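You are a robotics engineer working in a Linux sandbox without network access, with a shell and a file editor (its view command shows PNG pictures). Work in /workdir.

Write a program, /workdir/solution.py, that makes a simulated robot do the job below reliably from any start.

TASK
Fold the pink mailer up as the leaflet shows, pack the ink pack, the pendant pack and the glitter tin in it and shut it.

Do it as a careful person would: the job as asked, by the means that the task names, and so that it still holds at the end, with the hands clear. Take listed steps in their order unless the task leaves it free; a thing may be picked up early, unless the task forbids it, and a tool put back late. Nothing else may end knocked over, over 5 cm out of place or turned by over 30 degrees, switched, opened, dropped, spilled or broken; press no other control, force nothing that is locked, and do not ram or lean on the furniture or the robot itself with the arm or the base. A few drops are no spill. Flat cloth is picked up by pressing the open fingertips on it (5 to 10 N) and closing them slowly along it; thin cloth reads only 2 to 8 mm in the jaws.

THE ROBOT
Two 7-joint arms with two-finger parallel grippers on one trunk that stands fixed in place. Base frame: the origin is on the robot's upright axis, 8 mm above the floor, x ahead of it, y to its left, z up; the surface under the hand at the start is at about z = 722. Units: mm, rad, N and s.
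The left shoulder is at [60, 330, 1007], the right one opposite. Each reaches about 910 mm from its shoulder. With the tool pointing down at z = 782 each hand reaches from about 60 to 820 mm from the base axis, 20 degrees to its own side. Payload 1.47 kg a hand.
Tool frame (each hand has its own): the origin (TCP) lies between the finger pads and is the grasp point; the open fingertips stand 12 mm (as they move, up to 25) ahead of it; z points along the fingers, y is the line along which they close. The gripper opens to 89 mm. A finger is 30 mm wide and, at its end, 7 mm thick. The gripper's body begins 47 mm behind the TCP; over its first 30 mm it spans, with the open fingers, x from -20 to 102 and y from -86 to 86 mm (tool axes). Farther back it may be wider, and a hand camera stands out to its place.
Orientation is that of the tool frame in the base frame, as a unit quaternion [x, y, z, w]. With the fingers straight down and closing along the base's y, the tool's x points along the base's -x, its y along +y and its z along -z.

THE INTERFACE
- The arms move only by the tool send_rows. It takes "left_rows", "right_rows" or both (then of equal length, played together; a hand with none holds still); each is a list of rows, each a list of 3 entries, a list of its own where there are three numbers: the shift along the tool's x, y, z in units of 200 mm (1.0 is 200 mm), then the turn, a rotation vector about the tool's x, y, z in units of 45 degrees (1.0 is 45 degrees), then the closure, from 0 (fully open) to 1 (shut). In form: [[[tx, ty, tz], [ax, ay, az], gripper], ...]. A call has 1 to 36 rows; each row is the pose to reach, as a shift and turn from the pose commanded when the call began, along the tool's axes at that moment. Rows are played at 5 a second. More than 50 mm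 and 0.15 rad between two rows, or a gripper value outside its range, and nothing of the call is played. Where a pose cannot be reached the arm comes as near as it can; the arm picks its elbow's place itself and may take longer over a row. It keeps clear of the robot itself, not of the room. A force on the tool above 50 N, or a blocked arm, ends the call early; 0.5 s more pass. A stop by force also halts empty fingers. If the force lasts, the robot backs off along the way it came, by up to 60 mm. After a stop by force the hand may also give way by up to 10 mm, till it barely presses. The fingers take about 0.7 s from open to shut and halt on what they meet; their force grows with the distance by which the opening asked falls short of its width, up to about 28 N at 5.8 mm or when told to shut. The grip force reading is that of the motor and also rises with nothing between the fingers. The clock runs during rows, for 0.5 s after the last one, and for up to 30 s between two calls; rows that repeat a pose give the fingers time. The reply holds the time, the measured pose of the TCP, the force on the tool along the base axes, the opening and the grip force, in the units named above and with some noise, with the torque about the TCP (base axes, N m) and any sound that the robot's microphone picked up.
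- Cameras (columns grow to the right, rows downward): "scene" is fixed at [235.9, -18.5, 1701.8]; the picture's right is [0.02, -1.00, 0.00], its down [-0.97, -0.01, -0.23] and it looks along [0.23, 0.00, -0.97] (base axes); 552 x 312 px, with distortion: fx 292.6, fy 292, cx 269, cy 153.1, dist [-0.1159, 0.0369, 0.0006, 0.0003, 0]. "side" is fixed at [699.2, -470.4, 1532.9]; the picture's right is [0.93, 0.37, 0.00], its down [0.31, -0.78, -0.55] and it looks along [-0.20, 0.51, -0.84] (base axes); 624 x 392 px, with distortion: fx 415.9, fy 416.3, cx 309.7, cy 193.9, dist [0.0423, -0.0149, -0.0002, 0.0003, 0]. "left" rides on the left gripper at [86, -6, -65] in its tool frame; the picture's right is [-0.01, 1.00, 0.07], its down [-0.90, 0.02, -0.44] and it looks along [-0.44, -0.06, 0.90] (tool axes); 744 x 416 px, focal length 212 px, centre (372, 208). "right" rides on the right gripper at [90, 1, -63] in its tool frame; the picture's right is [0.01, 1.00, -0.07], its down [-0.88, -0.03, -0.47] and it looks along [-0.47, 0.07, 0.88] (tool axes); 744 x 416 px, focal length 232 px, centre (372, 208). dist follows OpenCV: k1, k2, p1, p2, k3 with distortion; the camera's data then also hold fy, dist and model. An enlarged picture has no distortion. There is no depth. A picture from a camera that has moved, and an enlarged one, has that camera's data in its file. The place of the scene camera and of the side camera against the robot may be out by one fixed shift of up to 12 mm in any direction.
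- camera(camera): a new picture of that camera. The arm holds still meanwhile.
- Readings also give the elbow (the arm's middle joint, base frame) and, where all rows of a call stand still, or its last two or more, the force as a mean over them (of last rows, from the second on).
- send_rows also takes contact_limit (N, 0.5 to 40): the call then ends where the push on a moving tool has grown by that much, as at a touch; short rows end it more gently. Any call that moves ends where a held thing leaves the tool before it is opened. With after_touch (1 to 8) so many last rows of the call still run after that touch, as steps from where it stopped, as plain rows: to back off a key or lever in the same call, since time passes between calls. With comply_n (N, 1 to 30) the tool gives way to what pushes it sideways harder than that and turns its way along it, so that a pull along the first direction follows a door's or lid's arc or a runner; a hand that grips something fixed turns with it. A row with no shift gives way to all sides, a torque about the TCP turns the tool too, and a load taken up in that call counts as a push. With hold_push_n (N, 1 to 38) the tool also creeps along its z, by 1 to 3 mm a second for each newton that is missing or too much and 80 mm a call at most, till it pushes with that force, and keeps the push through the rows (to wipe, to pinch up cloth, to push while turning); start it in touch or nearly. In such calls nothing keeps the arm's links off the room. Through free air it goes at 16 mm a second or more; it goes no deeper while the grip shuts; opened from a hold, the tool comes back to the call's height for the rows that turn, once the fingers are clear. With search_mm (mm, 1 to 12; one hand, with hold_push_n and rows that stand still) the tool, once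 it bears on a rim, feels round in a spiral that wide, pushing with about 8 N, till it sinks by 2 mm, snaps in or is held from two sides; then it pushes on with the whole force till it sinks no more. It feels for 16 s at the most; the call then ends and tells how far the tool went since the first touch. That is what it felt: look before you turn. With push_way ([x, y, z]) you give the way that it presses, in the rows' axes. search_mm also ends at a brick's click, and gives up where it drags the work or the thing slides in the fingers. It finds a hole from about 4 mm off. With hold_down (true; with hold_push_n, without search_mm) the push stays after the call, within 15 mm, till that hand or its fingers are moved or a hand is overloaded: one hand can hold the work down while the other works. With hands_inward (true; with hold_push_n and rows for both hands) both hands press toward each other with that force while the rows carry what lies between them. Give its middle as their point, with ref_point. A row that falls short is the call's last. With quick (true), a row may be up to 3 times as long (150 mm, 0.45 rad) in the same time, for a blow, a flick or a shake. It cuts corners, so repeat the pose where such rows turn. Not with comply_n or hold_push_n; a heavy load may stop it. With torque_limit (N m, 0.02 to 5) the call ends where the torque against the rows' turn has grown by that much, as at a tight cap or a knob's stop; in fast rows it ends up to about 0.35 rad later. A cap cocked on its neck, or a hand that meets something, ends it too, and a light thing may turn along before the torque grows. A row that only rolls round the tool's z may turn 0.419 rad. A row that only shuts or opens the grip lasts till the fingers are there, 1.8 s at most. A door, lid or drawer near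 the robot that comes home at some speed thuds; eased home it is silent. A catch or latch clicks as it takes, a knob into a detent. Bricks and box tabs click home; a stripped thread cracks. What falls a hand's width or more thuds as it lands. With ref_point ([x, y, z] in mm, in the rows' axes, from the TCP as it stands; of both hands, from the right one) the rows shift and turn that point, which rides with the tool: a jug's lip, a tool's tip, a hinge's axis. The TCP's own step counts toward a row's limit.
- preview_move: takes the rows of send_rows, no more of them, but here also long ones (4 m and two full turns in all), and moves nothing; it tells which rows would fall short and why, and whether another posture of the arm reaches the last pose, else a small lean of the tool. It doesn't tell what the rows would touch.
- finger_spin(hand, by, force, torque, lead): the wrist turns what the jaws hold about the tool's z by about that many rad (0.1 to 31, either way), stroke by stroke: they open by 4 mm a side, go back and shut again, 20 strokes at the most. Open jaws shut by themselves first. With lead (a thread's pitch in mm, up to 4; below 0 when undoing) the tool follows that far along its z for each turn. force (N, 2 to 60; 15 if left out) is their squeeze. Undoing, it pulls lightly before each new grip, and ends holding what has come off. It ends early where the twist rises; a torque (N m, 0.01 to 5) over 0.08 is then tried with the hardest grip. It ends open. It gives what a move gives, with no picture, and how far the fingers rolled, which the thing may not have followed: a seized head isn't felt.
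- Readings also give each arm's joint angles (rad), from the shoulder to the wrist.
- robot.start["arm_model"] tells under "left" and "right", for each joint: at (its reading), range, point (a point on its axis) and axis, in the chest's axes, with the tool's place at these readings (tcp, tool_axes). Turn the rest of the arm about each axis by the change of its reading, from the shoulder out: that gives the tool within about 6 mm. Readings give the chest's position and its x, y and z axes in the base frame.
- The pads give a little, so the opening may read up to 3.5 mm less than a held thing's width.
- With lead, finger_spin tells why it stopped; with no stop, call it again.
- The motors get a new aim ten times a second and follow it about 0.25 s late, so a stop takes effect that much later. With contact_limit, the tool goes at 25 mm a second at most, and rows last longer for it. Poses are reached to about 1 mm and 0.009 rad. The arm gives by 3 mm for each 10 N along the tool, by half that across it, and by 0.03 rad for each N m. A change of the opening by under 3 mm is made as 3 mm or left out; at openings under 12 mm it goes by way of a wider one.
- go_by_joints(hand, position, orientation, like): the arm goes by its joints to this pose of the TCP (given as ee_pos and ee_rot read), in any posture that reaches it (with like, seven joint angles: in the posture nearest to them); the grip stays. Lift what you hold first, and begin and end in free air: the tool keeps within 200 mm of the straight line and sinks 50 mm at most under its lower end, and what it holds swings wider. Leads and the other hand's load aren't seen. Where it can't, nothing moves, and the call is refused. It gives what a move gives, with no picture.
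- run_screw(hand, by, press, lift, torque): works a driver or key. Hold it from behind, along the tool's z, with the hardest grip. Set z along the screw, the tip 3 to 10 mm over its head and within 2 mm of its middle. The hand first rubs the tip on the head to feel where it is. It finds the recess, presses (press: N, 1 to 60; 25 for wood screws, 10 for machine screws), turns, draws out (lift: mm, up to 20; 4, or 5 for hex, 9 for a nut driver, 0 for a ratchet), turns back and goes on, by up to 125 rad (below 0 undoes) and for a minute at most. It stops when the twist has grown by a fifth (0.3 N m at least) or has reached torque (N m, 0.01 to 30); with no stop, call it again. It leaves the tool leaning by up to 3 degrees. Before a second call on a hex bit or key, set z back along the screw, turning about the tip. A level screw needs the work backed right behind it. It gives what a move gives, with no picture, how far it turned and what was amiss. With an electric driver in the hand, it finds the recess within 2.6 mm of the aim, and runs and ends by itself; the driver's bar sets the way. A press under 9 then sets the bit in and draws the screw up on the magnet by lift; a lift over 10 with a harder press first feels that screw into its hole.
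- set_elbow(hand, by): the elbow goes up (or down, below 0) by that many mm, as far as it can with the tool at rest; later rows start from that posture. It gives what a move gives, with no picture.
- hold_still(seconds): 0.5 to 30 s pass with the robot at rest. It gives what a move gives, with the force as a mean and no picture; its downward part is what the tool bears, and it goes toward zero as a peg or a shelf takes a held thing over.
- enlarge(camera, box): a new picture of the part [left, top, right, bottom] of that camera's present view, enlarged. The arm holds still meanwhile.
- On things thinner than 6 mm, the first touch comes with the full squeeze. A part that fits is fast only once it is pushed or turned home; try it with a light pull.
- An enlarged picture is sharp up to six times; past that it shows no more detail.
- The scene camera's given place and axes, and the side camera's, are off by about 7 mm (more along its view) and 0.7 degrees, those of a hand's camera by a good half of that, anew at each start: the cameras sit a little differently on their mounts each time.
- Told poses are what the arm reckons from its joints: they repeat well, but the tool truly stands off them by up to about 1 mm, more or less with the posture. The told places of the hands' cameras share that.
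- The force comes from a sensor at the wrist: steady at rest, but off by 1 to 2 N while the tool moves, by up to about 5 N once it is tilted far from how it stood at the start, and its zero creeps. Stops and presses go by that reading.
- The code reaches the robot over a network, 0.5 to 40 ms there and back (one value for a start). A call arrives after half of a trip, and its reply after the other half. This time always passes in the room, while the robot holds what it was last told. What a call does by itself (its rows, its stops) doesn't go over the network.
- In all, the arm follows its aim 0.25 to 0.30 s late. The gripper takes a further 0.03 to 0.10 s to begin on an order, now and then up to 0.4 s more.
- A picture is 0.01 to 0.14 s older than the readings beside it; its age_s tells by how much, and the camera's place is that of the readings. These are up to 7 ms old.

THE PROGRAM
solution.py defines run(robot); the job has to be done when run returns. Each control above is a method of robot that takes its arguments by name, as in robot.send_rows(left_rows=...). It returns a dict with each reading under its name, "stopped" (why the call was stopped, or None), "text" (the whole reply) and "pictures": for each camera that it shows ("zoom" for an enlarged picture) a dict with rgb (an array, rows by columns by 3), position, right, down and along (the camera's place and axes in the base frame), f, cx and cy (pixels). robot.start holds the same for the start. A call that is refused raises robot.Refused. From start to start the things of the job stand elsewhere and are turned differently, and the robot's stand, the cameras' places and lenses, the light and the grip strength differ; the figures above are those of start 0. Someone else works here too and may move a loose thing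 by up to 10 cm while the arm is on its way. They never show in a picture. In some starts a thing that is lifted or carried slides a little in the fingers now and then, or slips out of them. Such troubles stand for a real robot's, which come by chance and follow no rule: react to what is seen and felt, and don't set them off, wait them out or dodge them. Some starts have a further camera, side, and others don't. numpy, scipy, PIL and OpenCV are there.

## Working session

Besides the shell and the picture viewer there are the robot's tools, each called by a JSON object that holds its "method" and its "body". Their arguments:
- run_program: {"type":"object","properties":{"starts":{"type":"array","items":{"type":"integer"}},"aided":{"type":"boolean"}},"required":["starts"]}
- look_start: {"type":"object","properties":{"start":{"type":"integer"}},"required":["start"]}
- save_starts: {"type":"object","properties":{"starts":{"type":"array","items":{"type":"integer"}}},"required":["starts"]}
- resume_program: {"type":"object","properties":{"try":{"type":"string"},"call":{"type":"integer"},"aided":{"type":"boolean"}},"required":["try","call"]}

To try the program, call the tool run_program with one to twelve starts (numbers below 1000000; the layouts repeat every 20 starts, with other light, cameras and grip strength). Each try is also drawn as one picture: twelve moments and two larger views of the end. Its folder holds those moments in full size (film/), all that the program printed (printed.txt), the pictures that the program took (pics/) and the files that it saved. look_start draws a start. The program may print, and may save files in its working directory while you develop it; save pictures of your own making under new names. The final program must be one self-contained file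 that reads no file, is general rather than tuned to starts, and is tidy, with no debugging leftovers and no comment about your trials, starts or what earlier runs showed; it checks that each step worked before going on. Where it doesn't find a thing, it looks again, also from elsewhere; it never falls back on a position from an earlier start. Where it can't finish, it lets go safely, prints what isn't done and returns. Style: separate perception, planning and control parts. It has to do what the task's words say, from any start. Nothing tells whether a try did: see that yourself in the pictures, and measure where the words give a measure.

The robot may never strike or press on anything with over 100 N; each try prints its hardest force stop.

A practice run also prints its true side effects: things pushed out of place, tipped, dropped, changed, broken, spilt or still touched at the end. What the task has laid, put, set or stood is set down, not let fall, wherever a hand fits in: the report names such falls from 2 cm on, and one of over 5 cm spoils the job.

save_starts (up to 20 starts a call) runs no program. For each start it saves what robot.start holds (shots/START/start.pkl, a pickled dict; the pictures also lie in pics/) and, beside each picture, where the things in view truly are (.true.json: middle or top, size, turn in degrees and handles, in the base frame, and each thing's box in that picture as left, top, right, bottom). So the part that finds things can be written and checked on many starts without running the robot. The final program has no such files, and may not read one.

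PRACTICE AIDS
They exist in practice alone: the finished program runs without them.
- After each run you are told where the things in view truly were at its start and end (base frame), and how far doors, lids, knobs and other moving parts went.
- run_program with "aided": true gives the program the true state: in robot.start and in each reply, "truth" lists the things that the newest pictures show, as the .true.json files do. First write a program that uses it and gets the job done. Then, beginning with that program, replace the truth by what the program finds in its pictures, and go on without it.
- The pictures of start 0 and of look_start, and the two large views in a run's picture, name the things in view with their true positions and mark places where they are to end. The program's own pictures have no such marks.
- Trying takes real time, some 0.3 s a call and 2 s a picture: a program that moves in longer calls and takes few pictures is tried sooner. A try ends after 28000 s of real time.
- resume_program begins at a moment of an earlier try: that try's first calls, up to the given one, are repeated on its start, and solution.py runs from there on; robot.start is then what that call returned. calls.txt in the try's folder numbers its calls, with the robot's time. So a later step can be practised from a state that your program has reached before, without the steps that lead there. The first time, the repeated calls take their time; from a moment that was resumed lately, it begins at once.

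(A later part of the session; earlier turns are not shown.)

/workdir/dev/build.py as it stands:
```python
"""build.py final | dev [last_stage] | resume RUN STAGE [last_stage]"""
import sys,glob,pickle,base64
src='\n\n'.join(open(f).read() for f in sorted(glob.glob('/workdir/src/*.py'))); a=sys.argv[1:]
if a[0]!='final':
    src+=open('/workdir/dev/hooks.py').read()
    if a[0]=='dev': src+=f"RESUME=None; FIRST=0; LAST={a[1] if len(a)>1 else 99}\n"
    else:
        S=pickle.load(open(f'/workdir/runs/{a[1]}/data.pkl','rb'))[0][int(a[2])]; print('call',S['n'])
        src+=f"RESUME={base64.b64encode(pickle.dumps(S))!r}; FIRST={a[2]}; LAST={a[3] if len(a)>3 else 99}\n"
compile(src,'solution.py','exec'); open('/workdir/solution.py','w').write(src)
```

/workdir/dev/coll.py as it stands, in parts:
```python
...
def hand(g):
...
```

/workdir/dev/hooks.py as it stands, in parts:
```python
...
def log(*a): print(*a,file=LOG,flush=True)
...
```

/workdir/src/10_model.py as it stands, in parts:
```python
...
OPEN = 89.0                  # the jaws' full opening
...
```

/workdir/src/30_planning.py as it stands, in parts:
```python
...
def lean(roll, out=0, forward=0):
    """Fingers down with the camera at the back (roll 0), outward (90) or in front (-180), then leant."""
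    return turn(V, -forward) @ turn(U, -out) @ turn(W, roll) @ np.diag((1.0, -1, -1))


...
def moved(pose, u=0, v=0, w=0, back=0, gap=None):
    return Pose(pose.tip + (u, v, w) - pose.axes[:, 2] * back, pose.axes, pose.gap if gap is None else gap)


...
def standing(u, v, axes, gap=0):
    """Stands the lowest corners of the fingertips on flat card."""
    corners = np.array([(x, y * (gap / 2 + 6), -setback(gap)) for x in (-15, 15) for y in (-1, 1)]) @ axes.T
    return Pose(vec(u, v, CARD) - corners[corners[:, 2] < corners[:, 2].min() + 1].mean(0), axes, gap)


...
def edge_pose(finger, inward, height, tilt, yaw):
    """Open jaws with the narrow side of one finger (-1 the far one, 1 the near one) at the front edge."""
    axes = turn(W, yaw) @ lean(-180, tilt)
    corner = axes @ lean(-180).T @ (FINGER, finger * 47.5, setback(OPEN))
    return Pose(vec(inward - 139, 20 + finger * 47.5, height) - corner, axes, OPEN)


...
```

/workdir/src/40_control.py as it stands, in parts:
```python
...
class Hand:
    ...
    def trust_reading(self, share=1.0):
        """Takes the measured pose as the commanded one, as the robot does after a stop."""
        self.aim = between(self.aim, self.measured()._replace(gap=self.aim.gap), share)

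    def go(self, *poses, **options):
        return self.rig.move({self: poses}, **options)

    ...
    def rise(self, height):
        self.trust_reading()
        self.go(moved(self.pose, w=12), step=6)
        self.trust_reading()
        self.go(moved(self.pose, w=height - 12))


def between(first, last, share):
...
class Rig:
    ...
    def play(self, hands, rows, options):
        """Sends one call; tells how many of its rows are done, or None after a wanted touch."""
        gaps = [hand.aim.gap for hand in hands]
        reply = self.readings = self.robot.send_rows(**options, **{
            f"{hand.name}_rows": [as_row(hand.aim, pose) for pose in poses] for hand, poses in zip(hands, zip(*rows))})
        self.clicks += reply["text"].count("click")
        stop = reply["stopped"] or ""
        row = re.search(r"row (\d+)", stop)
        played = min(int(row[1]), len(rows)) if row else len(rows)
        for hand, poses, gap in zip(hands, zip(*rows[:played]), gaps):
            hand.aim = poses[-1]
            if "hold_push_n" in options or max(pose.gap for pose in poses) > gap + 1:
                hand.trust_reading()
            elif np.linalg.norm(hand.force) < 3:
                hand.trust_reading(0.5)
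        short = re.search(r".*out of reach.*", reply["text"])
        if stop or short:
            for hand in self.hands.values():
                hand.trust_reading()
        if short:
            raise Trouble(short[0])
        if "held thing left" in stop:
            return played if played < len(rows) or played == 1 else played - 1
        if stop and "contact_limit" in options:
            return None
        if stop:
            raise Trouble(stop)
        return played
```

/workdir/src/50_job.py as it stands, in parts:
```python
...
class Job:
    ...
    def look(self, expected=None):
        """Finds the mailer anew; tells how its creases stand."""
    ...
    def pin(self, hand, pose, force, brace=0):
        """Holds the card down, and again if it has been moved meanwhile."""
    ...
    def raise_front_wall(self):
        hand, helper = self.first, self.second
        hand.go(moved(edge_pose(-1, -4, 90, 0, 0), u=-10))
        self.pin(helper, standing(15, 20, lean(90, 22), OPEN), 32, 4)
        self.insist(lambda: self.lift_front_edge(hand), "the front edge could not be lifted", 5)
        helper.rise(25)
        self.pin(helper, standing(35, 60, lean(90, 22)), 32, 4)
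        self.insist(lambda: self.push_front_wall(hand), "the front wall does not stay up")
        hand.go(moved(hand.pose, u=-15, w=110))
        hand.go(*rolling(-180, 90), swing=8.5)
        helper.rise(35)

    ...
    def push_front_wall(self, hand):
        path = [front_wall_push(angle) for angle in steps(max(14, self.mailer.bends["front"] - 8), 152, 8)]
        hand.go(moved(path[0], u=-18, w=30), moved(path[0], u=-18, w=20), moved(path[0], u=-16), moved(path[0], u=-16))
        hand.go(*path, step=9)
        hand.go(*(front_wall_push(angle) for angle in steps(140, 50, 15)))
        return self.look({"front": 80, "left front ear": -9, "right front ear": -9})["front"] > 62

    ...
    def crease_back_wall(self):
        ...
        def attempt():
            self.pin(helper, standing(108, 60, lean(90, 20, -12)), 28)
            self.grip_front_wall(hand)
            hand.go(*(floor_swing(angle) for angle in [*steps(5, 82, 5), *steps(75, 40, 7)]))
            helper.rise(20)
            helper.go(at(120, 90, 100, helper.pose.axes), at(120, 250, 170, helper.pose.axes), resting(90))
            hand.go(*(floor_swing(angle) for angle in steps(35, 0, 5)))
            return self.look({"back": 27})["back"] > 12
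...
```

```bash
cd /workdir && python3 - <<'E'
p='src/50_job.py'; s=open(p).read()
s=s.replace('''        hand.go(moved(edge_pose(-1, -4, 90, 0, 0), u=-10))
        self.pin(helper, standing(15, 20, lean(90, 22), OPEN), 32, 4)
''','''        self.pin(helper, standing(15, 20, lean(90, 22), OPEN), 32, 4)
        hand.go(edge_pose(-1, -10, 50, 0, 0))
        self.look()
''')
s=s.replace("helper.rise(25)","helper.rise(30)").replace("helper.rise(20)","helper.rise(30)").replace("- 8), 152, 8)","- 8), 148, 8)")
open(p,'w').write(s)
p='src/40_control.py'; s=open(p).read()
s=s.replace('''        self.trust_reading()
        self.go(moved(self.pose, w=12), step=6)
        self.trust_reading()
        self.go(moved(self.pose, w=height - 12))
''','''        self.trust_reading()
        top = moved(self.pose, w=height)
        self.go(moved(self.pose, w=22), step=8)
        self.trust_reading()
        self.go(top)
''').replace("return played if played < len(rows) or played == 1 else played - 1","return played if repeated else played - 1").replace('''        gaps = [hand.aim.gap for hand in hands]
''','''        gaps, repeated = [hand.aim.gap for hand in hands], bool(self.readings["stopped"])
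''')
open(p,'w').write(s)
E
cat > dev/lg.py <<'E'
"""lg.py RUN[_startS] [from_stage [to_stage]] [-a]: looks and stops (or all lines)"""
import sys,glob
a=[x for x in sys.argv[1:] if x!='-a']; lo=int(a[1]) if len(a)>1 else 0; hi=int(a[2]) if len(a)>2 else 99
for d in sorted(glob.glob(f'/workdir/runs/{a[0]}'+('' if '_' in a[0] else '_*'))):
    print('#####',d[14:]); st=0
    for l in open(d+'/log.txt'):
        l=l.rstrip()
        if l.startswith('=='): st=int(l.split()[1])
        if l.strip().startswith(('File','~','^','raise','Traceback','return')) or not l: continue
        if lo<=st<=hi and ('-a' in sys.argv or not l.startswith('  #') or any(k in l for k in('reach','heard')) or ('stopped' in l and 'LEFT' not in l)): print(l.strip()[:170])
E
python3 dev/build.py dev
```

```text
(no output)
```

{"method": "run_program", "body": {"starts": [1,18,15,10], "aided": true}}

```text
start 1: the program ran to its end; ended at 175 s after 130 calls; force stops 0; side effects: gift mailer front is still touched; picture: runs/036_start1/film.png
truly, at the start (base frame, mm): pink mailer middle [401.0, -6.0, 729.0], turned -96.0 degrees; ink pack middle [584.0, -274.0, 737.0], turned 99.0 degrees; pink mailer inside top [405.0, -6.0, 731.0], turned -96.0 degrees; pendant pack middle [732.0, 191.0, 736.0], turned 12.0 degrees; glitter tin middle [573.0, 238.0, 736.0], turned -98.0 degrees; pink mailer right back ear middle [489.0, -159.0, 729.0], turned to 0.0 degrees (shut 90.0, open 0.0); pink mailer right outer wall middle [385.0, -153.0, 729.0], turned to 0.0 degrees (shut 90.0, open 0.0); pink mailer right wall top middle [381.0, -190.0, 729.0], turned to 0.0 degrees (shut 90.0, open 0.0); pink mailer right inner wall middle [377.0, -226.0, 729.0], turned to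 0.0 degrees (shut 90.0, open 0.0); pink mailer left wall top middle [420.0, 178.0, 729.0], turned to 0.0 degrees (shut 90.0, open 0.0); pink mailer left outer wall middle [417.0, 141.0, 729.0], turned to 0.0 degrees (shut 90.0, open 0.0); pink mailer left inner wall middle [424.0, 214.0, 729.0], turned to 0.0 degrees (shut 90.0, open 0.0); pink mailer left back ear middle [520.0, 124.0, 729.0], turned to 0.0 degrees (shut 90.0, open 0.0); pink mailer back wall middle [506.0, -17.0, 729.0], turned to -0.0 degrees (shut 90.0, open 0.0); pink mailer right front ear middle [282.0, -136.0, 729.0], turned to -0.0 degrees (shut 90.0, open 0.0); pink mailer right lid wing middle [597.0, -156.0, 729.0], turned to 0.0 degrees (shut 90.0, open 0.0)
truly, at the end (base frame, mm): pink mailer middle [400.0, -1.0, 730.0], turned -96.0 degrees; ink pack middle [584.0, -274.0, 737.0], turned 99.0 degrees; pink mailer inside top [404.0, -2.0, 731.0], turned -96.0 degrees; pendant pack middle [732.0, 191.0, 736.0], turned 12.0 degrees; glitter tin middle [573.0, 238.0, 736.0], turned -98.0 degrees; pink mailer front wall middle [329.0, 6.0, 763.0], turned to 89.7 degrees (shut 90.0, open 0.0); pink mailer left front ear middle [342.0, 148.0, 762.0], turned to -1.4 degrees (shut 90.0, open 0.0); pink mailer left outer wall middle [415.0, 146.0, 730.0], turned to 0.0 degrees (shut 90.0, open 0.0); pink mailer right front ear middle [350.0, -108.0, 762.0], turned to 88.1 degrees (shut 90.0, open 0.0); pink mailer left wall top middle [419.0, 183.0, 730.0], turned to -0.1 degrees (shut 90.0, open 0.0); pink mailer right wall top middle [382.0, -185.0, 730.0], turned to 0.0 degrees (shut 90.0, open 0.0); pink mailer right back ear middle [450.0, -120.0, 774.0], turned to 83.8 degrees (shut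 90.0, open 0.0); pink mailer right inner wall middle [378.0, -222.0, 730.0], turned to -0.0 degrees (shut 90.0, open 0.0); pink mailer right outer wall middle [385.0, -148.0, 730.0], turned to 0.0 degrees (shut 90.0, open 0.0); pink mailer back wall middle [489.0, -10.0, 758.0], turned to 57.9 degrees (shut 90.0, open 0.0); pink mailer right lid wing middle [526.0, -142.0, 852.0], turned to 1.3 degrees (shut 90.0, open 0.0)
truly, parts that move: pink mailer right back ear turns from 90 (shut) to 0 (open) degrees: 0 at the start, -1 to 83.9 on the way, 83.8 at the end; pink mailer right outer wall turns from 90 (shut) to 0 (open) degrees: 0 at the start, 0 to 0.9 on the way, 0 at the end; pink mailer right wall top turns from 90 (shut) to 0 (open) degrees: 0 at the start, 0 to 0 on the way, 0 at the end; pink mailer right inner wall turns from 90 (shut) to 0 (open) degrees: 0 at the start, 0 to 0 on the way, -0 at the end; pink mailer left wall top turns from 90 (shut) to 0 (open) degrees: 0 at the start, -0.2 to 0 on the way, -0.1 at the end; pink mailer left outer wall turns from 90 (shut) to 0 (open) degrees: 0 at the start, 0 to 1 on the way, 0 at the end; pink mailer left inner wall turns from 90 (shut) to 0 (open) degrees: 0 at the start, 0 to 0.2 on the way, 0.1 at the end; pink mailer left back ear turns from 90 (shut) to 0 (open) degrees: 0 at the start, -3.5 to 0.2 on the way, -1 at the end
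Stopped while folding the ears in: a front ear does not stay in.
Not done: folding the ears in, raising the side walls, locking the first side wall, locking the second side wall, packing the things, bending the flap and the wings, shutting the lid

start 18: the program ran to its end; ended at 30 s after 22 calls; force stops 0; side effects: gift mailer is still touched; picture: runs/036_start18/film.png
truly, at the start (base frame, mm): pink mailer middle [420.0, 79.0, 729.0], turned -124.0 degrees; ink pack middle [449.0, -224.0, 736.0], turned 21.0 degrees; pink mailer inside top [424.0, 77.0, 730.0], turned -124.0 degrees; pendant pack middle [739.0, 175.0, 735.0], turned -66.0 degrees; glitter tin middle [655.0, 209.0, 736.0], turned 89.0 degrees; pink mailer left front ear middle [415.0, 255.0, 729.0], turned to -0.0 degrees (shut 90.0, open 0.0); pink mailer left wall top middle [525.0, 231.0, 729.0], turned to 0.0 degrees (shut 90.0, open 0.0); pink mailer left outer wall middle [504.0, 200.0, 729.0], turned to 0.0 degrees (shut 90.0, open 0.0); pink mailer left inner wall middle [546.0, 261.0, 729.0], turned to 0.0 degrees (shut 90.0, open 0.0); pink mailer left back ear middle [587.0, 137.0, 729.0], turned to 0.0 degrees (shut 90.0, open 0.0); pink mailer front wall middle [333.0, 138.0, 729.0], turned to 0.0 degrees (shut 90.0, open 0.0); pink mailer right back ear middle [426.0, -98.0, 729.0], turned to 0.0 degrees (shut 90.0, open 0.0); pink mailer right lid wing middle [522.0, -146.0, 729.0], turned to 0.0 degrees (shut 90.0, open 0.0); pink mailer back wall middle [507.0, 19.0, 729.0], turned to -0.0 degrees (shut 90.0, open 0.0); pink mailer right outer wall middle [337.0, -43.0, 729.0], turned to 0.0 degrees (shut 90.0, open 0.0); pink mailer right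 wall top middle [316.0, -74.0, 729.0], turned to 0.0 degrees (shut 90.0, open 0.0)
truly, at the end (base frame, mm): pink mailer middle [420.0, 79.0, 729.0], turned -125.0 degrees; ink pack middle [449.0, -224.0, 736.0], turned 21.0 degrees; pink mailer inside top [424.0, 77.0, 730.0], turned -125.0 degrees; pendant pack middle [739.0, 175.0, 735.0], turned -66.0 degrees; glitter tin middle [655.0, 209.0, 736.0], turned 89.0 degrees; pink mailer back wall middle [507.0, 19.0, 729.0], turned to 0.0 degrees (shut 90.0, open 0.0); pink mailer right front ear middle [254.0, 20.0, 729.0], turned to 0.0 degrees (shut 90.0, open 0.0); pink mailer front wall middle [334.0, 138.0, 729.0], turned to 0.0 degrees (shut 90.0, open 0.0); pink mailer left outer wall middle [504.0, 200.0, 729.0], turned to 0.0 degrees (shut 90.0, open 0.0); pink mailer right outer wall middle [337.0, -43.0, 729.0], turned to 0.0 degrees (shut 90.0, open 0.0); pink mailer left back ear middle [587.0, 137.0, 729.0], turned to 0.0 degrees (shut 90.0, open 0.0); pink mailer left wall top middle [525.0, 231.0, 729.0], turned to -0.0 degrees (shut 90.0, open 0.0); pink mailer right back ear middle [426.0, -98.0, 729.0], turned to 0.0 degrees (shut 90.0, open 0.0); pink mailer left front ear middle [415.0, 255.0, 729.0], turned to 0.0 degrees (shut 90.0, open 0.0); pink mailer lid middle [593.0, -40.0, 729.0], turned to -0.0 degrees (shut 90.0, open 0.0); pink mailer right wall top middle [316.0, -74.0, 729.0], turned to -0.0 degrees (shut 90.0, open 0.0)
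truly, parts that move: pink mailer left front ear turns from 90 (shut) to 0 (open) degrees: -0 at the start, -0 to -0 on the way, 0 at the end; pink mailer left wall top turns from 90 (shut) to 0 (open) degrees: 0 at the start, 0 to 0 on the way, -0 at the end; pink mailer left outer wall turns from 90 (shut) to 0 (open) degrees: 0 at the start, 0 to 0 on the way, 0 at the end; pink mailer left inner wall turns from 90 (shut) to 0 (open) degrees: 0 at the start, 0 to 0 on the way, -0 at the end; pink mailer left back ear turns from 90 (shut) to 0 (open) degrees: 0 at the start, 0 to 0 on the way, 0 at the end; pink mailer front wall turns from 90 (shut) to 0 (open) degrees: 0 at the start, 0 to 0 on the way, 0 at the end; pink mailer right back ear turns from 90 (shut) to 0 (open) degrees: 0 at the start, 0 to 0 on the way, 0 at the end; pink mailer right lid wing turns from 90 (shut) to 0 (open) degrees: 0 at the start, 0 to 0 on the way, 0 at the end
Stopped while raising the front wall: right hand out of reach, approached as far as the arm can: row 7 (row 7: the arm would meet the other arm; short by 29.0 mm and 0.0 rad).
Not done: raising the front wall, creasing the back wall, raising the back wall, folding the ears in, raising the side walls, locking the first side wall, locking the second side wall, packing the things, bending the flap and the wings, shutting the lid

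start 15: the program ran to its end; ended at 176 s after 134 calls; force stops 0; side effects: gift mailer front is still touched; picture: runs/036_start15/film.png
truly, at the start (base frame, mm): pink mailer middle [459.0, -84.0, 725.0], turned -69.0 degrees; ink pack middle [740.0, -228.0, 732.0], turned 148.0 degrees; pink mailer inside top [463.0, -83.0, 726.0], turned -69.0 degrees; pendant pack middle [733.0, 229.0, 732.0], turned 35.0 degrees; glitter tin middle [501.0, 207.0, 731.0], turned 138.0 degrees; pink mailer front wall middle [361.0, -123.0, 725.0], turned to 0.0 degrees (shut 90.0, open 0.0); pink mailer right front ear middle [414.0, -255.0, 725.0], turned to -0.0 degrees (shut 90.0, open 0.0); pink mailer right outer wall middle [513.0, -222.0, 725.0], turned to 0.0 degrees (shut 90.0, open 0.0); pink mailer left inner wall middle [378.0, 122.0, 725.0], turned to 0.0 degrees (shut 90.0, open 0.0); pink mailer right wall top middle [526.0, -256.0, 725.0], turned to 0.0 degrees (shut 90.0, open 0.0); pink mailer left wall top middle [392.0, 88.0, 725.0], turned to 0.0 degrees (shut 90.0, open 0.0); pink mailer left back ear middle [504.0, 86.0, 725.0], turned to 0.0 degrees (shut 90.0, open 0.0); pink mailer right inner wall middle [540.0, -291.0, 725.0], turned to 0.0 degrees (shut 90.0, open 0.0); pink mailer left outer wall middle [405.0, 53.0, 725.0], turned to 0.0 degrees (shut 90.0, open 0.0); pink mailer right back ear middle [608.0, -179.0, 725.0], turned to 0.0 degrees (shut 90.0, open 0.0); pink mailer back wall middle [557.0, -46.0, 725.0], turned to -0.0 degrees (shut 90.0, open 0.0)
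truly, at the end (base frame, mm): pink mailer middle [460.0, -84.0, 725.0], turned -69.0 degrees; ink pack middle [740.0, -228.0, 732.0], turned 148.0 degrees; pink mailer inside top [463.0, -83.0, 727.0], turned -69.0 degrees; pendant pack middle [733.0, 229.0, 732.0], turned 35.0 degrees; glitter tin middle [501.0, 207.0, 731.0], turned 138.0 degrees; pink mailer front wall middle [393.0, -110.0, 759.0], turned to 89.6 degrees (shut 90.0, open 0.0); pink mailer right front ear middle [443.0, -243.0, 758.0], turned to -0.7 degrees (shut 90.0, open 0.0); pink mailer right outer wall middle [512.0, -222.0, 725.0], turned to 0.1 degrees (shut 90.0, open 0.0); pink mailer left front ear middle [383.0, 6.0, 758.0], turned to 86.8 degrees (shut 90.0, open 0.0); pink mailer right wall top middle [525.0, -257.0, 725.0], turned to -0.1 degrees (shut 90.0, open 0.0); pink mailer left wall top middle [394.0, 89.0, 725.0], turned to 0.0 degrees (shut 90.0, open 0.0); pink mailer left inner wall middle [381.0, 123.0, 725.0], turned to -0.0 degrees (shut 90.0, open 0.0); pink mailer left back ear middle [477.0, 44.0, 770.0], turned to 83.0 degrees (shut 90.0, open 0.0); pink mailer left outer wall middle [407.0, 54.0, 725.0], turned to 0.0 degrees (shut 90.0, open 0.0); pink mailer back wall middle [543.0, -52.0, 754.0], turned to 58.1 degrees (shut 90.0, open 0.0); pink mailer left lid wing middle [544.0, 84.0, 848.0], turned to 1.3 degrees (shut 90.0, open 0.0)
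truly, parts that move: pink mailer front wall turns from 90 (shut) to 0 (open) degrees: 0 at the start, 0 to 139.9 on the way, 89.6 at the end; pink mailer right front ear turns from 90 (shut) to 0 (open) degrees: -0 at the start, -8.7 to -0 on the way, -0.7 at the end; pink mailer right outer wall turns from 90 (shut) to 0 (open) degrees: 0 at the start, 0 to 1 on the way, 0.1 at the end; pink mailer left inner wall turns from 90 (shut) to 0 (open) degrees: 0 at the start, 0 to 0 on the way, -0 at the end; pink mailer right wall top turns from 90 (shut) to 0 (open) degrees: 0 at the start, -0.2 to 0 on the way, -0.1 at the end; pink mailer left wall top turns from 90 (shut) to 0 (open) degrees: 0 at the start, 0 to 0 on the way, 0 at the end; pink mailer left back ear turns from 90 (shut) to 0 (open) degrees: 0 at the start, -1 to 83.1 on the way, 83 at the end; pink mailer right inner wall turns from 90 (shut) to 0 (open) degrees: 0 at the start, 0 to 0.2 on the way, 0.1 at the end
Stopped while folding the ears in: a front ear does not stay in.
Not done: folding the ears in, raising the side walls, locking the first side wall, locking the second side wall, packing the things, bending the flap and the wings, shutting the lid

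start 10: the program ran to its end; ended at 176 s after 133 calls; force stops 0; side effects: gift mailer front is still touched; picture: runs/036_start10/film.png
truly, at the start (base frame, mm): pink mailer middle [432.0, 64.0, 738.0], turned -104.0 degrees; ink pack middle [494.0, -280.0, 745.0], turned 108.0 degrees; pink mailer inside top [436.0, 63.0, 740.0], turned -104.0 degrees; pendant pack middle [617.0, 237.0, 745.0], turned 105.0 degrees; glitter tin middle [691.0, 230.0, 745.0], turned 14.0 degrees; pink mailer right back ear middle [499.0, -99.0, 738.0], turned to 0.0 degrees (shut 90.0, open 0.0); pink mailer right wall top middle [387.0, -116.0, 738.0], turned to 0.0 degrees (shut 90.0, open 0.0); pink mailer right outer wall middle [396.0, -79.0, 738.0], turned to 0.0 degrees (shut 90.0, open 0.0); pink mailer right inner wall middle [378.0, -151.0, 738.0], turned to 0.0 degrees (shut 90.0, open 0.0); pink mailer right lid wing middle [606.0, -111.0, 738.0], turned to 0.0 degrees (shut 90.0, open 0.0); pink mailer back wall middle [534.0, 38.0, 738.0], turned to -0.0 degrees (shut 90.0, open 0.0); pink mailer left front ear middle [365.0, 227.0, 738.0], turned to -0.0 degrees (shut 90.0, open 0.0); pink mailer left outer wall middle [467.0, 207.0, 738.0], turned to 0.0 degrees (shut 90.0, open 0.0); pink mailer left wall top middle [476.0, 243.0, 738.0], turned to 0.0 degrees (shut 90.0, open 0.0); pink mailer right front ear middle [296.0, -49.0, 738.0], turned to -0.0 degrees (shut 90.0, open 0.0); pink mailer lid middle [635.0, 13.0, 738.0], turned to -0.0 degrees (shut 90.0, open 0.0)
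truly, at the end (base frame, mm): pink mailer middle [431.0, 66.0, 738.0], turned -104.0 degrees; ink pack middle [494.0, -280.0, 745.0], turned 108.0 degrees; pink mailer inside top [435.0, 65.0, 740.0], turned -104.0 degrees; pendant pack middle [617.0, 237.0, 745.0], turned 105.0 degrees; glitter tin middle [691.0, 230.0, 745.0], turned 14.0 degrees; pink mailer front wall middle [362.0, 82.0, 772.0], turned to 90.1 degrees (shut 90.0, open 0.0); pink mailer left front ear middle [395.0, 221.0, 771.0], turned to -0.8 degrees (shut 90.0, open 0.0); pink mailer left outer wall middle [466.0, 209.0, 738.0], turned to 0.0 degrees (shut 90.0, open 0.0); pink mailer right front ear middle [367.0, -33.0, 771.0], turned to 87.9 degrees (shut 90.0, open 0.0); pink mailer left wall top middle [474.0, 245.0, 738.0], turned to -0.1 degrees (shut 90.0, open 0.0); pink mailer right wall top middle [388.0, -114.0, 738.0], turned to 0.0 degrees (shut 90.0, open 0.0); pink mailer right inner wall middle [379.0, -150.0, 738.0], turned to -0.0 degrees (shut 90.0, open 0.0); pink mailer right back ear middle [464.0, -60.0, 783.0], turned to 82.8 degrees (shut 90.0, open 0.0); pink mailer right outer wall middle [396.0, -78.0, 738.0], turned to 0.0 degrees (shut 90.0, open 0.0); pink mailer back wall middle [518.0, 45.0, 767.0], turned to 58.1 degrees (shut 90.0, open 0.0); pink mailer right lid wing middle [536.0, -91.0, 861.0], turned to 1.4 degrees (shut 90.0, open 0.0)
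truly, parts that move: pink mailer right back ear turns from 90 (shut) to 0 (open) degrees: 0 at the start, -1 to 82.9 on the way, 82.8 at the end; pink mailer right wall top turns from 90 (shut) to 0 (open) degrees: 0 at the start, 0 to 0 on the way, 0 at the end; pink mailer right outer wall turns from 90 (shut) to 0 (open) degrees: 0 at the start, 0 to 0.9 on the way, 0 at the end; pink mailer right inner wall turns from 90 (shut) to 0 (open) degrees: 0 at the start, 0 to 0 on the way, -0 at the end; pink mailer right lid wing turns from 90 (shut) to 0 (open) degrees: 0 at the start, 0 to 6.7 on the way, 1.4 at the end; pink mailer back wall turns from 90 (shut) to 0 (open) degrees: -0 at the start, -0 to 80.2 on the way, 58.1 at the end; pink mailer left front ear turns from 90 (shut) to 0 (open) degrees: -0 at the start, -8.8 to -0 on the way, -0.8 at the end; pink mailer left outer wall turns from 90 (shut) to 0 (open) degrees: 0 at the start, 0 to 1 on the way, 0 at the end
Stopped while folding the ears in: a front ear does not stay in.
Not done: folding the ears in, raising the side walls, locking the first side wall, locking the second side wall, packing the things, bending the flap and the wings, shutting the lid
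```

```bash
cd /workdir && wc -l src/*.py && cat src/00_base.py src/10_model.py
```

```text
   60 src/00_base.py
  149 src/10_model.py
  284 src/20_perception.py
  232 src/30_planning.py
  147 src/40_control.py
  447 src/50_job.py
 1319 total
"""Folds the pink mailer as its leaflet shows, packs three things in it and shuts it.

Parts: geometry, models, perception, planning, control, the job.
Lengths are in mm and angles in degrees. Most places are given in the mailer's frame: the origin
lies on the table under the middle of its floor, u points to the lid, v to the left and w up.
"""
import re
from collections import namedtuple

import cv2
import numpy as np
from scipy.spatial.transform import Rotation

# ======================================================================== geometry

U, V, W = np.eye(3)
HANDS = ("left", "right")
SIDE = {"left": 1, "right": -1}
OTHER = {"left": "right", "right": "left"}


class Trouble(Exception):
    """A step did not go as planned."""


def vec(*values):
    return np.array(values, float)


def sin(angle):
    return np.sin(np.radians(angle))


def cos(angle):
    return np.cos(np.radians(angle))


def wrap(angle, period=360):
    return (angle + period / 2) % period - period / 2


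def steps(first, last, size):
    """Evenly spaced values from first to last, at most size apart."""
    return np.linspace(first, last, int(np.ceil(abs(last - first) / size)) + 1)


def turn(axis, angle):
    """The rotation about a unit axis."""
    x, y, z = axis
    cross = np.array([[0, -z, y], [z, 0, -x], [-y, x, 0]], float)
    return np.eye(3) + sin(angle) * cross + (1 - cos(angle)) * cross @ cross


def rectangle(u0, u1, v0, v1):
    return [(u0, v0), (u1, v0), (u1, v1), (u0, v1)]


def raised(outline, height):
    """Plane points as points in space at one height."""
    return np.c_[np.asarray(outline, float), np.full(len(outline), float(height))]
# ======================================================================== models

CARD = 3.0                   # thickness; the creases lie at half of it
FLOOR_U, FLOOR_V = 71.4, 113.3
WALL = 68.0                  # from crease to crease
RIM = WALL + CARD / 2        # height of the upper creases
EAR_V, WING_V = 110.0, 102.3
LID, LEDGE = 140.0, 6.6


class Panel:
    """A flat convex piece of the blank that is creased to its parent."""

    def __init__(self, parent, pivot, axis, outline, creased):
        self.parent, self.pivot, self.axis = parent, vec(*pivot, CARD / 2), axis
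        self.outline = np.array(outline, float)
        along = np.roll(self.outline, -1, 0) - self.outline
        outward = along[:, ::-1] * (1, -1) / np.linalg.norm(along, axis=1)[:, None]
        outward *= np.sign(((self.outline - self.outline.mean(0)) * outward).sum(1))[:, None]
        self.normals = np.vstack([W, -W, raised(outward, 0)])
        self.offsets = np.r_[CARD, 0, (outward * self.outline).sum(1)]
        self.is_cut = np.array([False, False] + [i not in creased for i in range(len(along))])
        marks = []
        for corner, edge, normal in zip(self.outline, along, outward):
            length = np.linalg.norm(edge)
            count = int(length / 7)
            marks += [(*(corner + edge * (i + 0.5) / count), face, *(edge / length), 0, *normal, 0)
                      for i in range(count) for face in (0, CARD)]
        self.marks = np.reshape(marks, (-1, 3, 3))     # point, direction of its edge, outward

    def distance(self, points):
        """A lower bound of the points' distances from the panel, in the panel's frame."""
        return (points @ self.normals.T - self.offsets).max(1)


def make_panels():
    back, top = FLOOR_U + WALL, FLOOR_V + WALL
    tuck, inner = back + LID, top + LEDGE
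    corner = [(tuck + 37.6 + 24 * sin(a), 74.3 + 24 * cos(a)) for a in (0, 30, 60, 90)]
    flap = [(tuck, -98.3), (tuck, 98.3)] + corner + [(u, -v) for u, v in corner[::-1]]
    ear = [(74, EAR_V), (137, EAR_V), (134, 153), (121, 177), (78, 177)]
    wing = [(274, WING_V), (141, WING_V), (150, 124), (165, 139), (183, 151), (200, 160.8), (251, 160.8)]
    panels = {
        "floor": Panel(None, (0, 0), W, rectangle(-FLOOR_U, FLOOR_U, -FLOOR_V, FLOOR_V), (0, 1, 2, 3)),
        "front": Panel("floor", (-FLOOR_U, 0), V, rectangle(-139, -FLOOR_U, -EAR_V, EAR_V), (0, 1, 2)),
        "back": Panel("floor", (FLOOR_U, 0), -V, rectangle(FLOOR_U, back, -EAR_V, EAR_V), (0, 1, 2, 3)),
        "lid": Panel("back", (back, 0), -V, rectangle(back, tuck, -WING_V, WING_V), (0, 1, 2, 3)),
        "flap": Panel("lid", (tuck, 0), -V, flap, (0,)),
    }
    for hand, side in SIDE.items():
        for name, parent, v, outline, creased in (
                ("front ear", "front", EAR_V, np.multiply(ear, (-1, 1)), (0,)),
                ("back ear", "back", EAR_V, ear, (0,)),
                ("outer", "floor", FLOOR_V, rectangle(-71.8, 71.8, FLOOR_V, top), (0, 2)),
                ("ledge", hand + " outer", top, rectangle(-68.7, 68.7, top, inner), (0, 2)),
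                ("inner", hand + " ledge", inner, [(-68.5, inner), (68.5, inner), (65.7, 254), (-65.7, 254)], (0,)),
                ("wing", "lid", WING_V, wing, (0,))):
            panels[f"{hand} {name}"] = Panel(parent, (0, side * v), side * U, np.multiply(outline, (1, side)), creased)
        wall = panels[hand + " inner"]
        wall.marks = wall.marks[abs(abs(wall.marks[:, 0, 0]) - 38) > 17]     # the tabs stand out here
    return panels


PANELS = make_panels()
NOTHING, FACE, CUT = range(3)


class Mailer:
    """Where the mailer stands and how far each of its creases is bent."""

    def __init__(self, origin, yaw, bends=None):
        self.origin, self.yaw, self.axes = np.array(origin, float), yaw, turn(W, yaw)
        self.bends = dict.fromkeys(PANELS, 0.0) | (bends or {})

    def bent(self, bends):
        return Mailer(self.origin, self.yaw, self.bends | bends)

    def world(self, points):
        return self.origin + np.asarray(points) @ self.axes.T

    def local(self, points):
        return (points - self.origin) @ self.axes

    def frames(self):
        """For each panel the rotation and shift from the flat blank to the base frame."""
        frames = {None: (self.axes, self.origin)}
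        for name, panel in PANELS.items():
            axes, shift = frames[panel.parent]
            bend = turn(panel.axis, self.bends[name])
            frames[name] = (axes @ bend, shift + axes @ (panel.pivot - bend @ panel.pivot))
        del frames[None]
        return frames

    def outlines(self):
        return [raised(PANELS[name].outline, CARD / 2) @ axes.T + shift
                for name, (axes, shift) in self.frames().items()]

    def distance(self, points):
        return np.min([PANELS[name].distance((points - shift) @ axes)
                       for name, (axes, shift) in self.frames().items()], axis=0)

    def cast(self, eye, rays):
        """What each ray from the eye meets first, and after how many of its lengths."""
        depth, kind = np.full(len(rays), np.inf), np.full(len(rays), NOTHING)
        for name, (axes, shift) in self.frames().items():
            panel = PANELS[name]
            normals = panel.normals @ axes.T
            slope = normals @ rays.T + 1e-12
            meet = (panel.offsets - normals @ (eye - shift))[:, None] / slope
            entries = np.where(slope < 0, meet, -np.inf)
            entry = entries.max(0)
            hit = (entry > 0) & (entry < np.where(slope > 0, meet, np.inf).min(0)) & (entry < depth)
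            depth[hit] = entry[hit]
            kind[hit] = np.where(panel.is_cut[entries[:, hit].argmax(0)], CUT, FACE)
        return kind, depth


# The face is what stands out from the table in a picture: length, width, corner radius and depth.
# The tint is the colour of its print, and period the turn after which it looks the same.
Thing = namedtuple("Thing", "name length width face tint period")
THINGS = (Thing("ink pack", 77, 46.5, (77, 46.5, 1, 17), (0.12, 0.35), 180),
          Thing("pendant pack", 52, 52, (52, 52, 1, 17), (-0.33, 0.05), 90),
          Thing("glitter tin", 47.5, 47.5, (39, 39, 19.5, 0), (0.17, -0.45), 15))
THING_HEIGHT = 17.0

OPEN = 89.0                  # the jaws' full opening
TIP = 25.0                   # from the TCP to the shut fingertips
FINGER = 15.5                # half a finger's width


def setback(gap):
    """How far the fingertips draw back as the jaws open."""
    return 54.4 - np.sqrt(55 ** 2 - (gap / 2 - 8.5) ** 2)


def hand_blocks(gap):
    """The hand as blocks (x0, x1, y0, y1, z0, z1) in tool axes, from the shut fingertips."""
    half, z = gap / 2, -setback(gap)
    blocks = [(-21, 21, -32, 32, -100, -72), (-36, 36, -52, 52, -175, -100), (-57, -30, -22, 22, -143, -105),
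              (30, 80, -7, 7, -125, -108), (72, 112, -20, 20, -125, -86), (-42, 42, -42, 42, -300, -175)]
    finger = [(FINGER, half, half + 7, z - 12, z), (FINGER, half, half + 14, z - 40, z - 12),
              (FINGER, half + 2, half + 26, z - 54, z - 40), (FINGER, half + 8, half + 34, z - 68, z - 54),
              (11, 30, 52 + 0.8 * half, -115, -60 - 0.6 * half)]
    return blocks + [(-x, x, side * y0, side * y1, z0, z1) for x, y0, y1, z0, z1 in finger for side in (1, -1)]


def block_points(block, spacing=1000):
    grid = np.meshgrid(*(steps(low, high, spacing) for low, high in np.reshape(block, (3, 2))))
    return np.stack(grid, -1).reshape(-1, 3)
```

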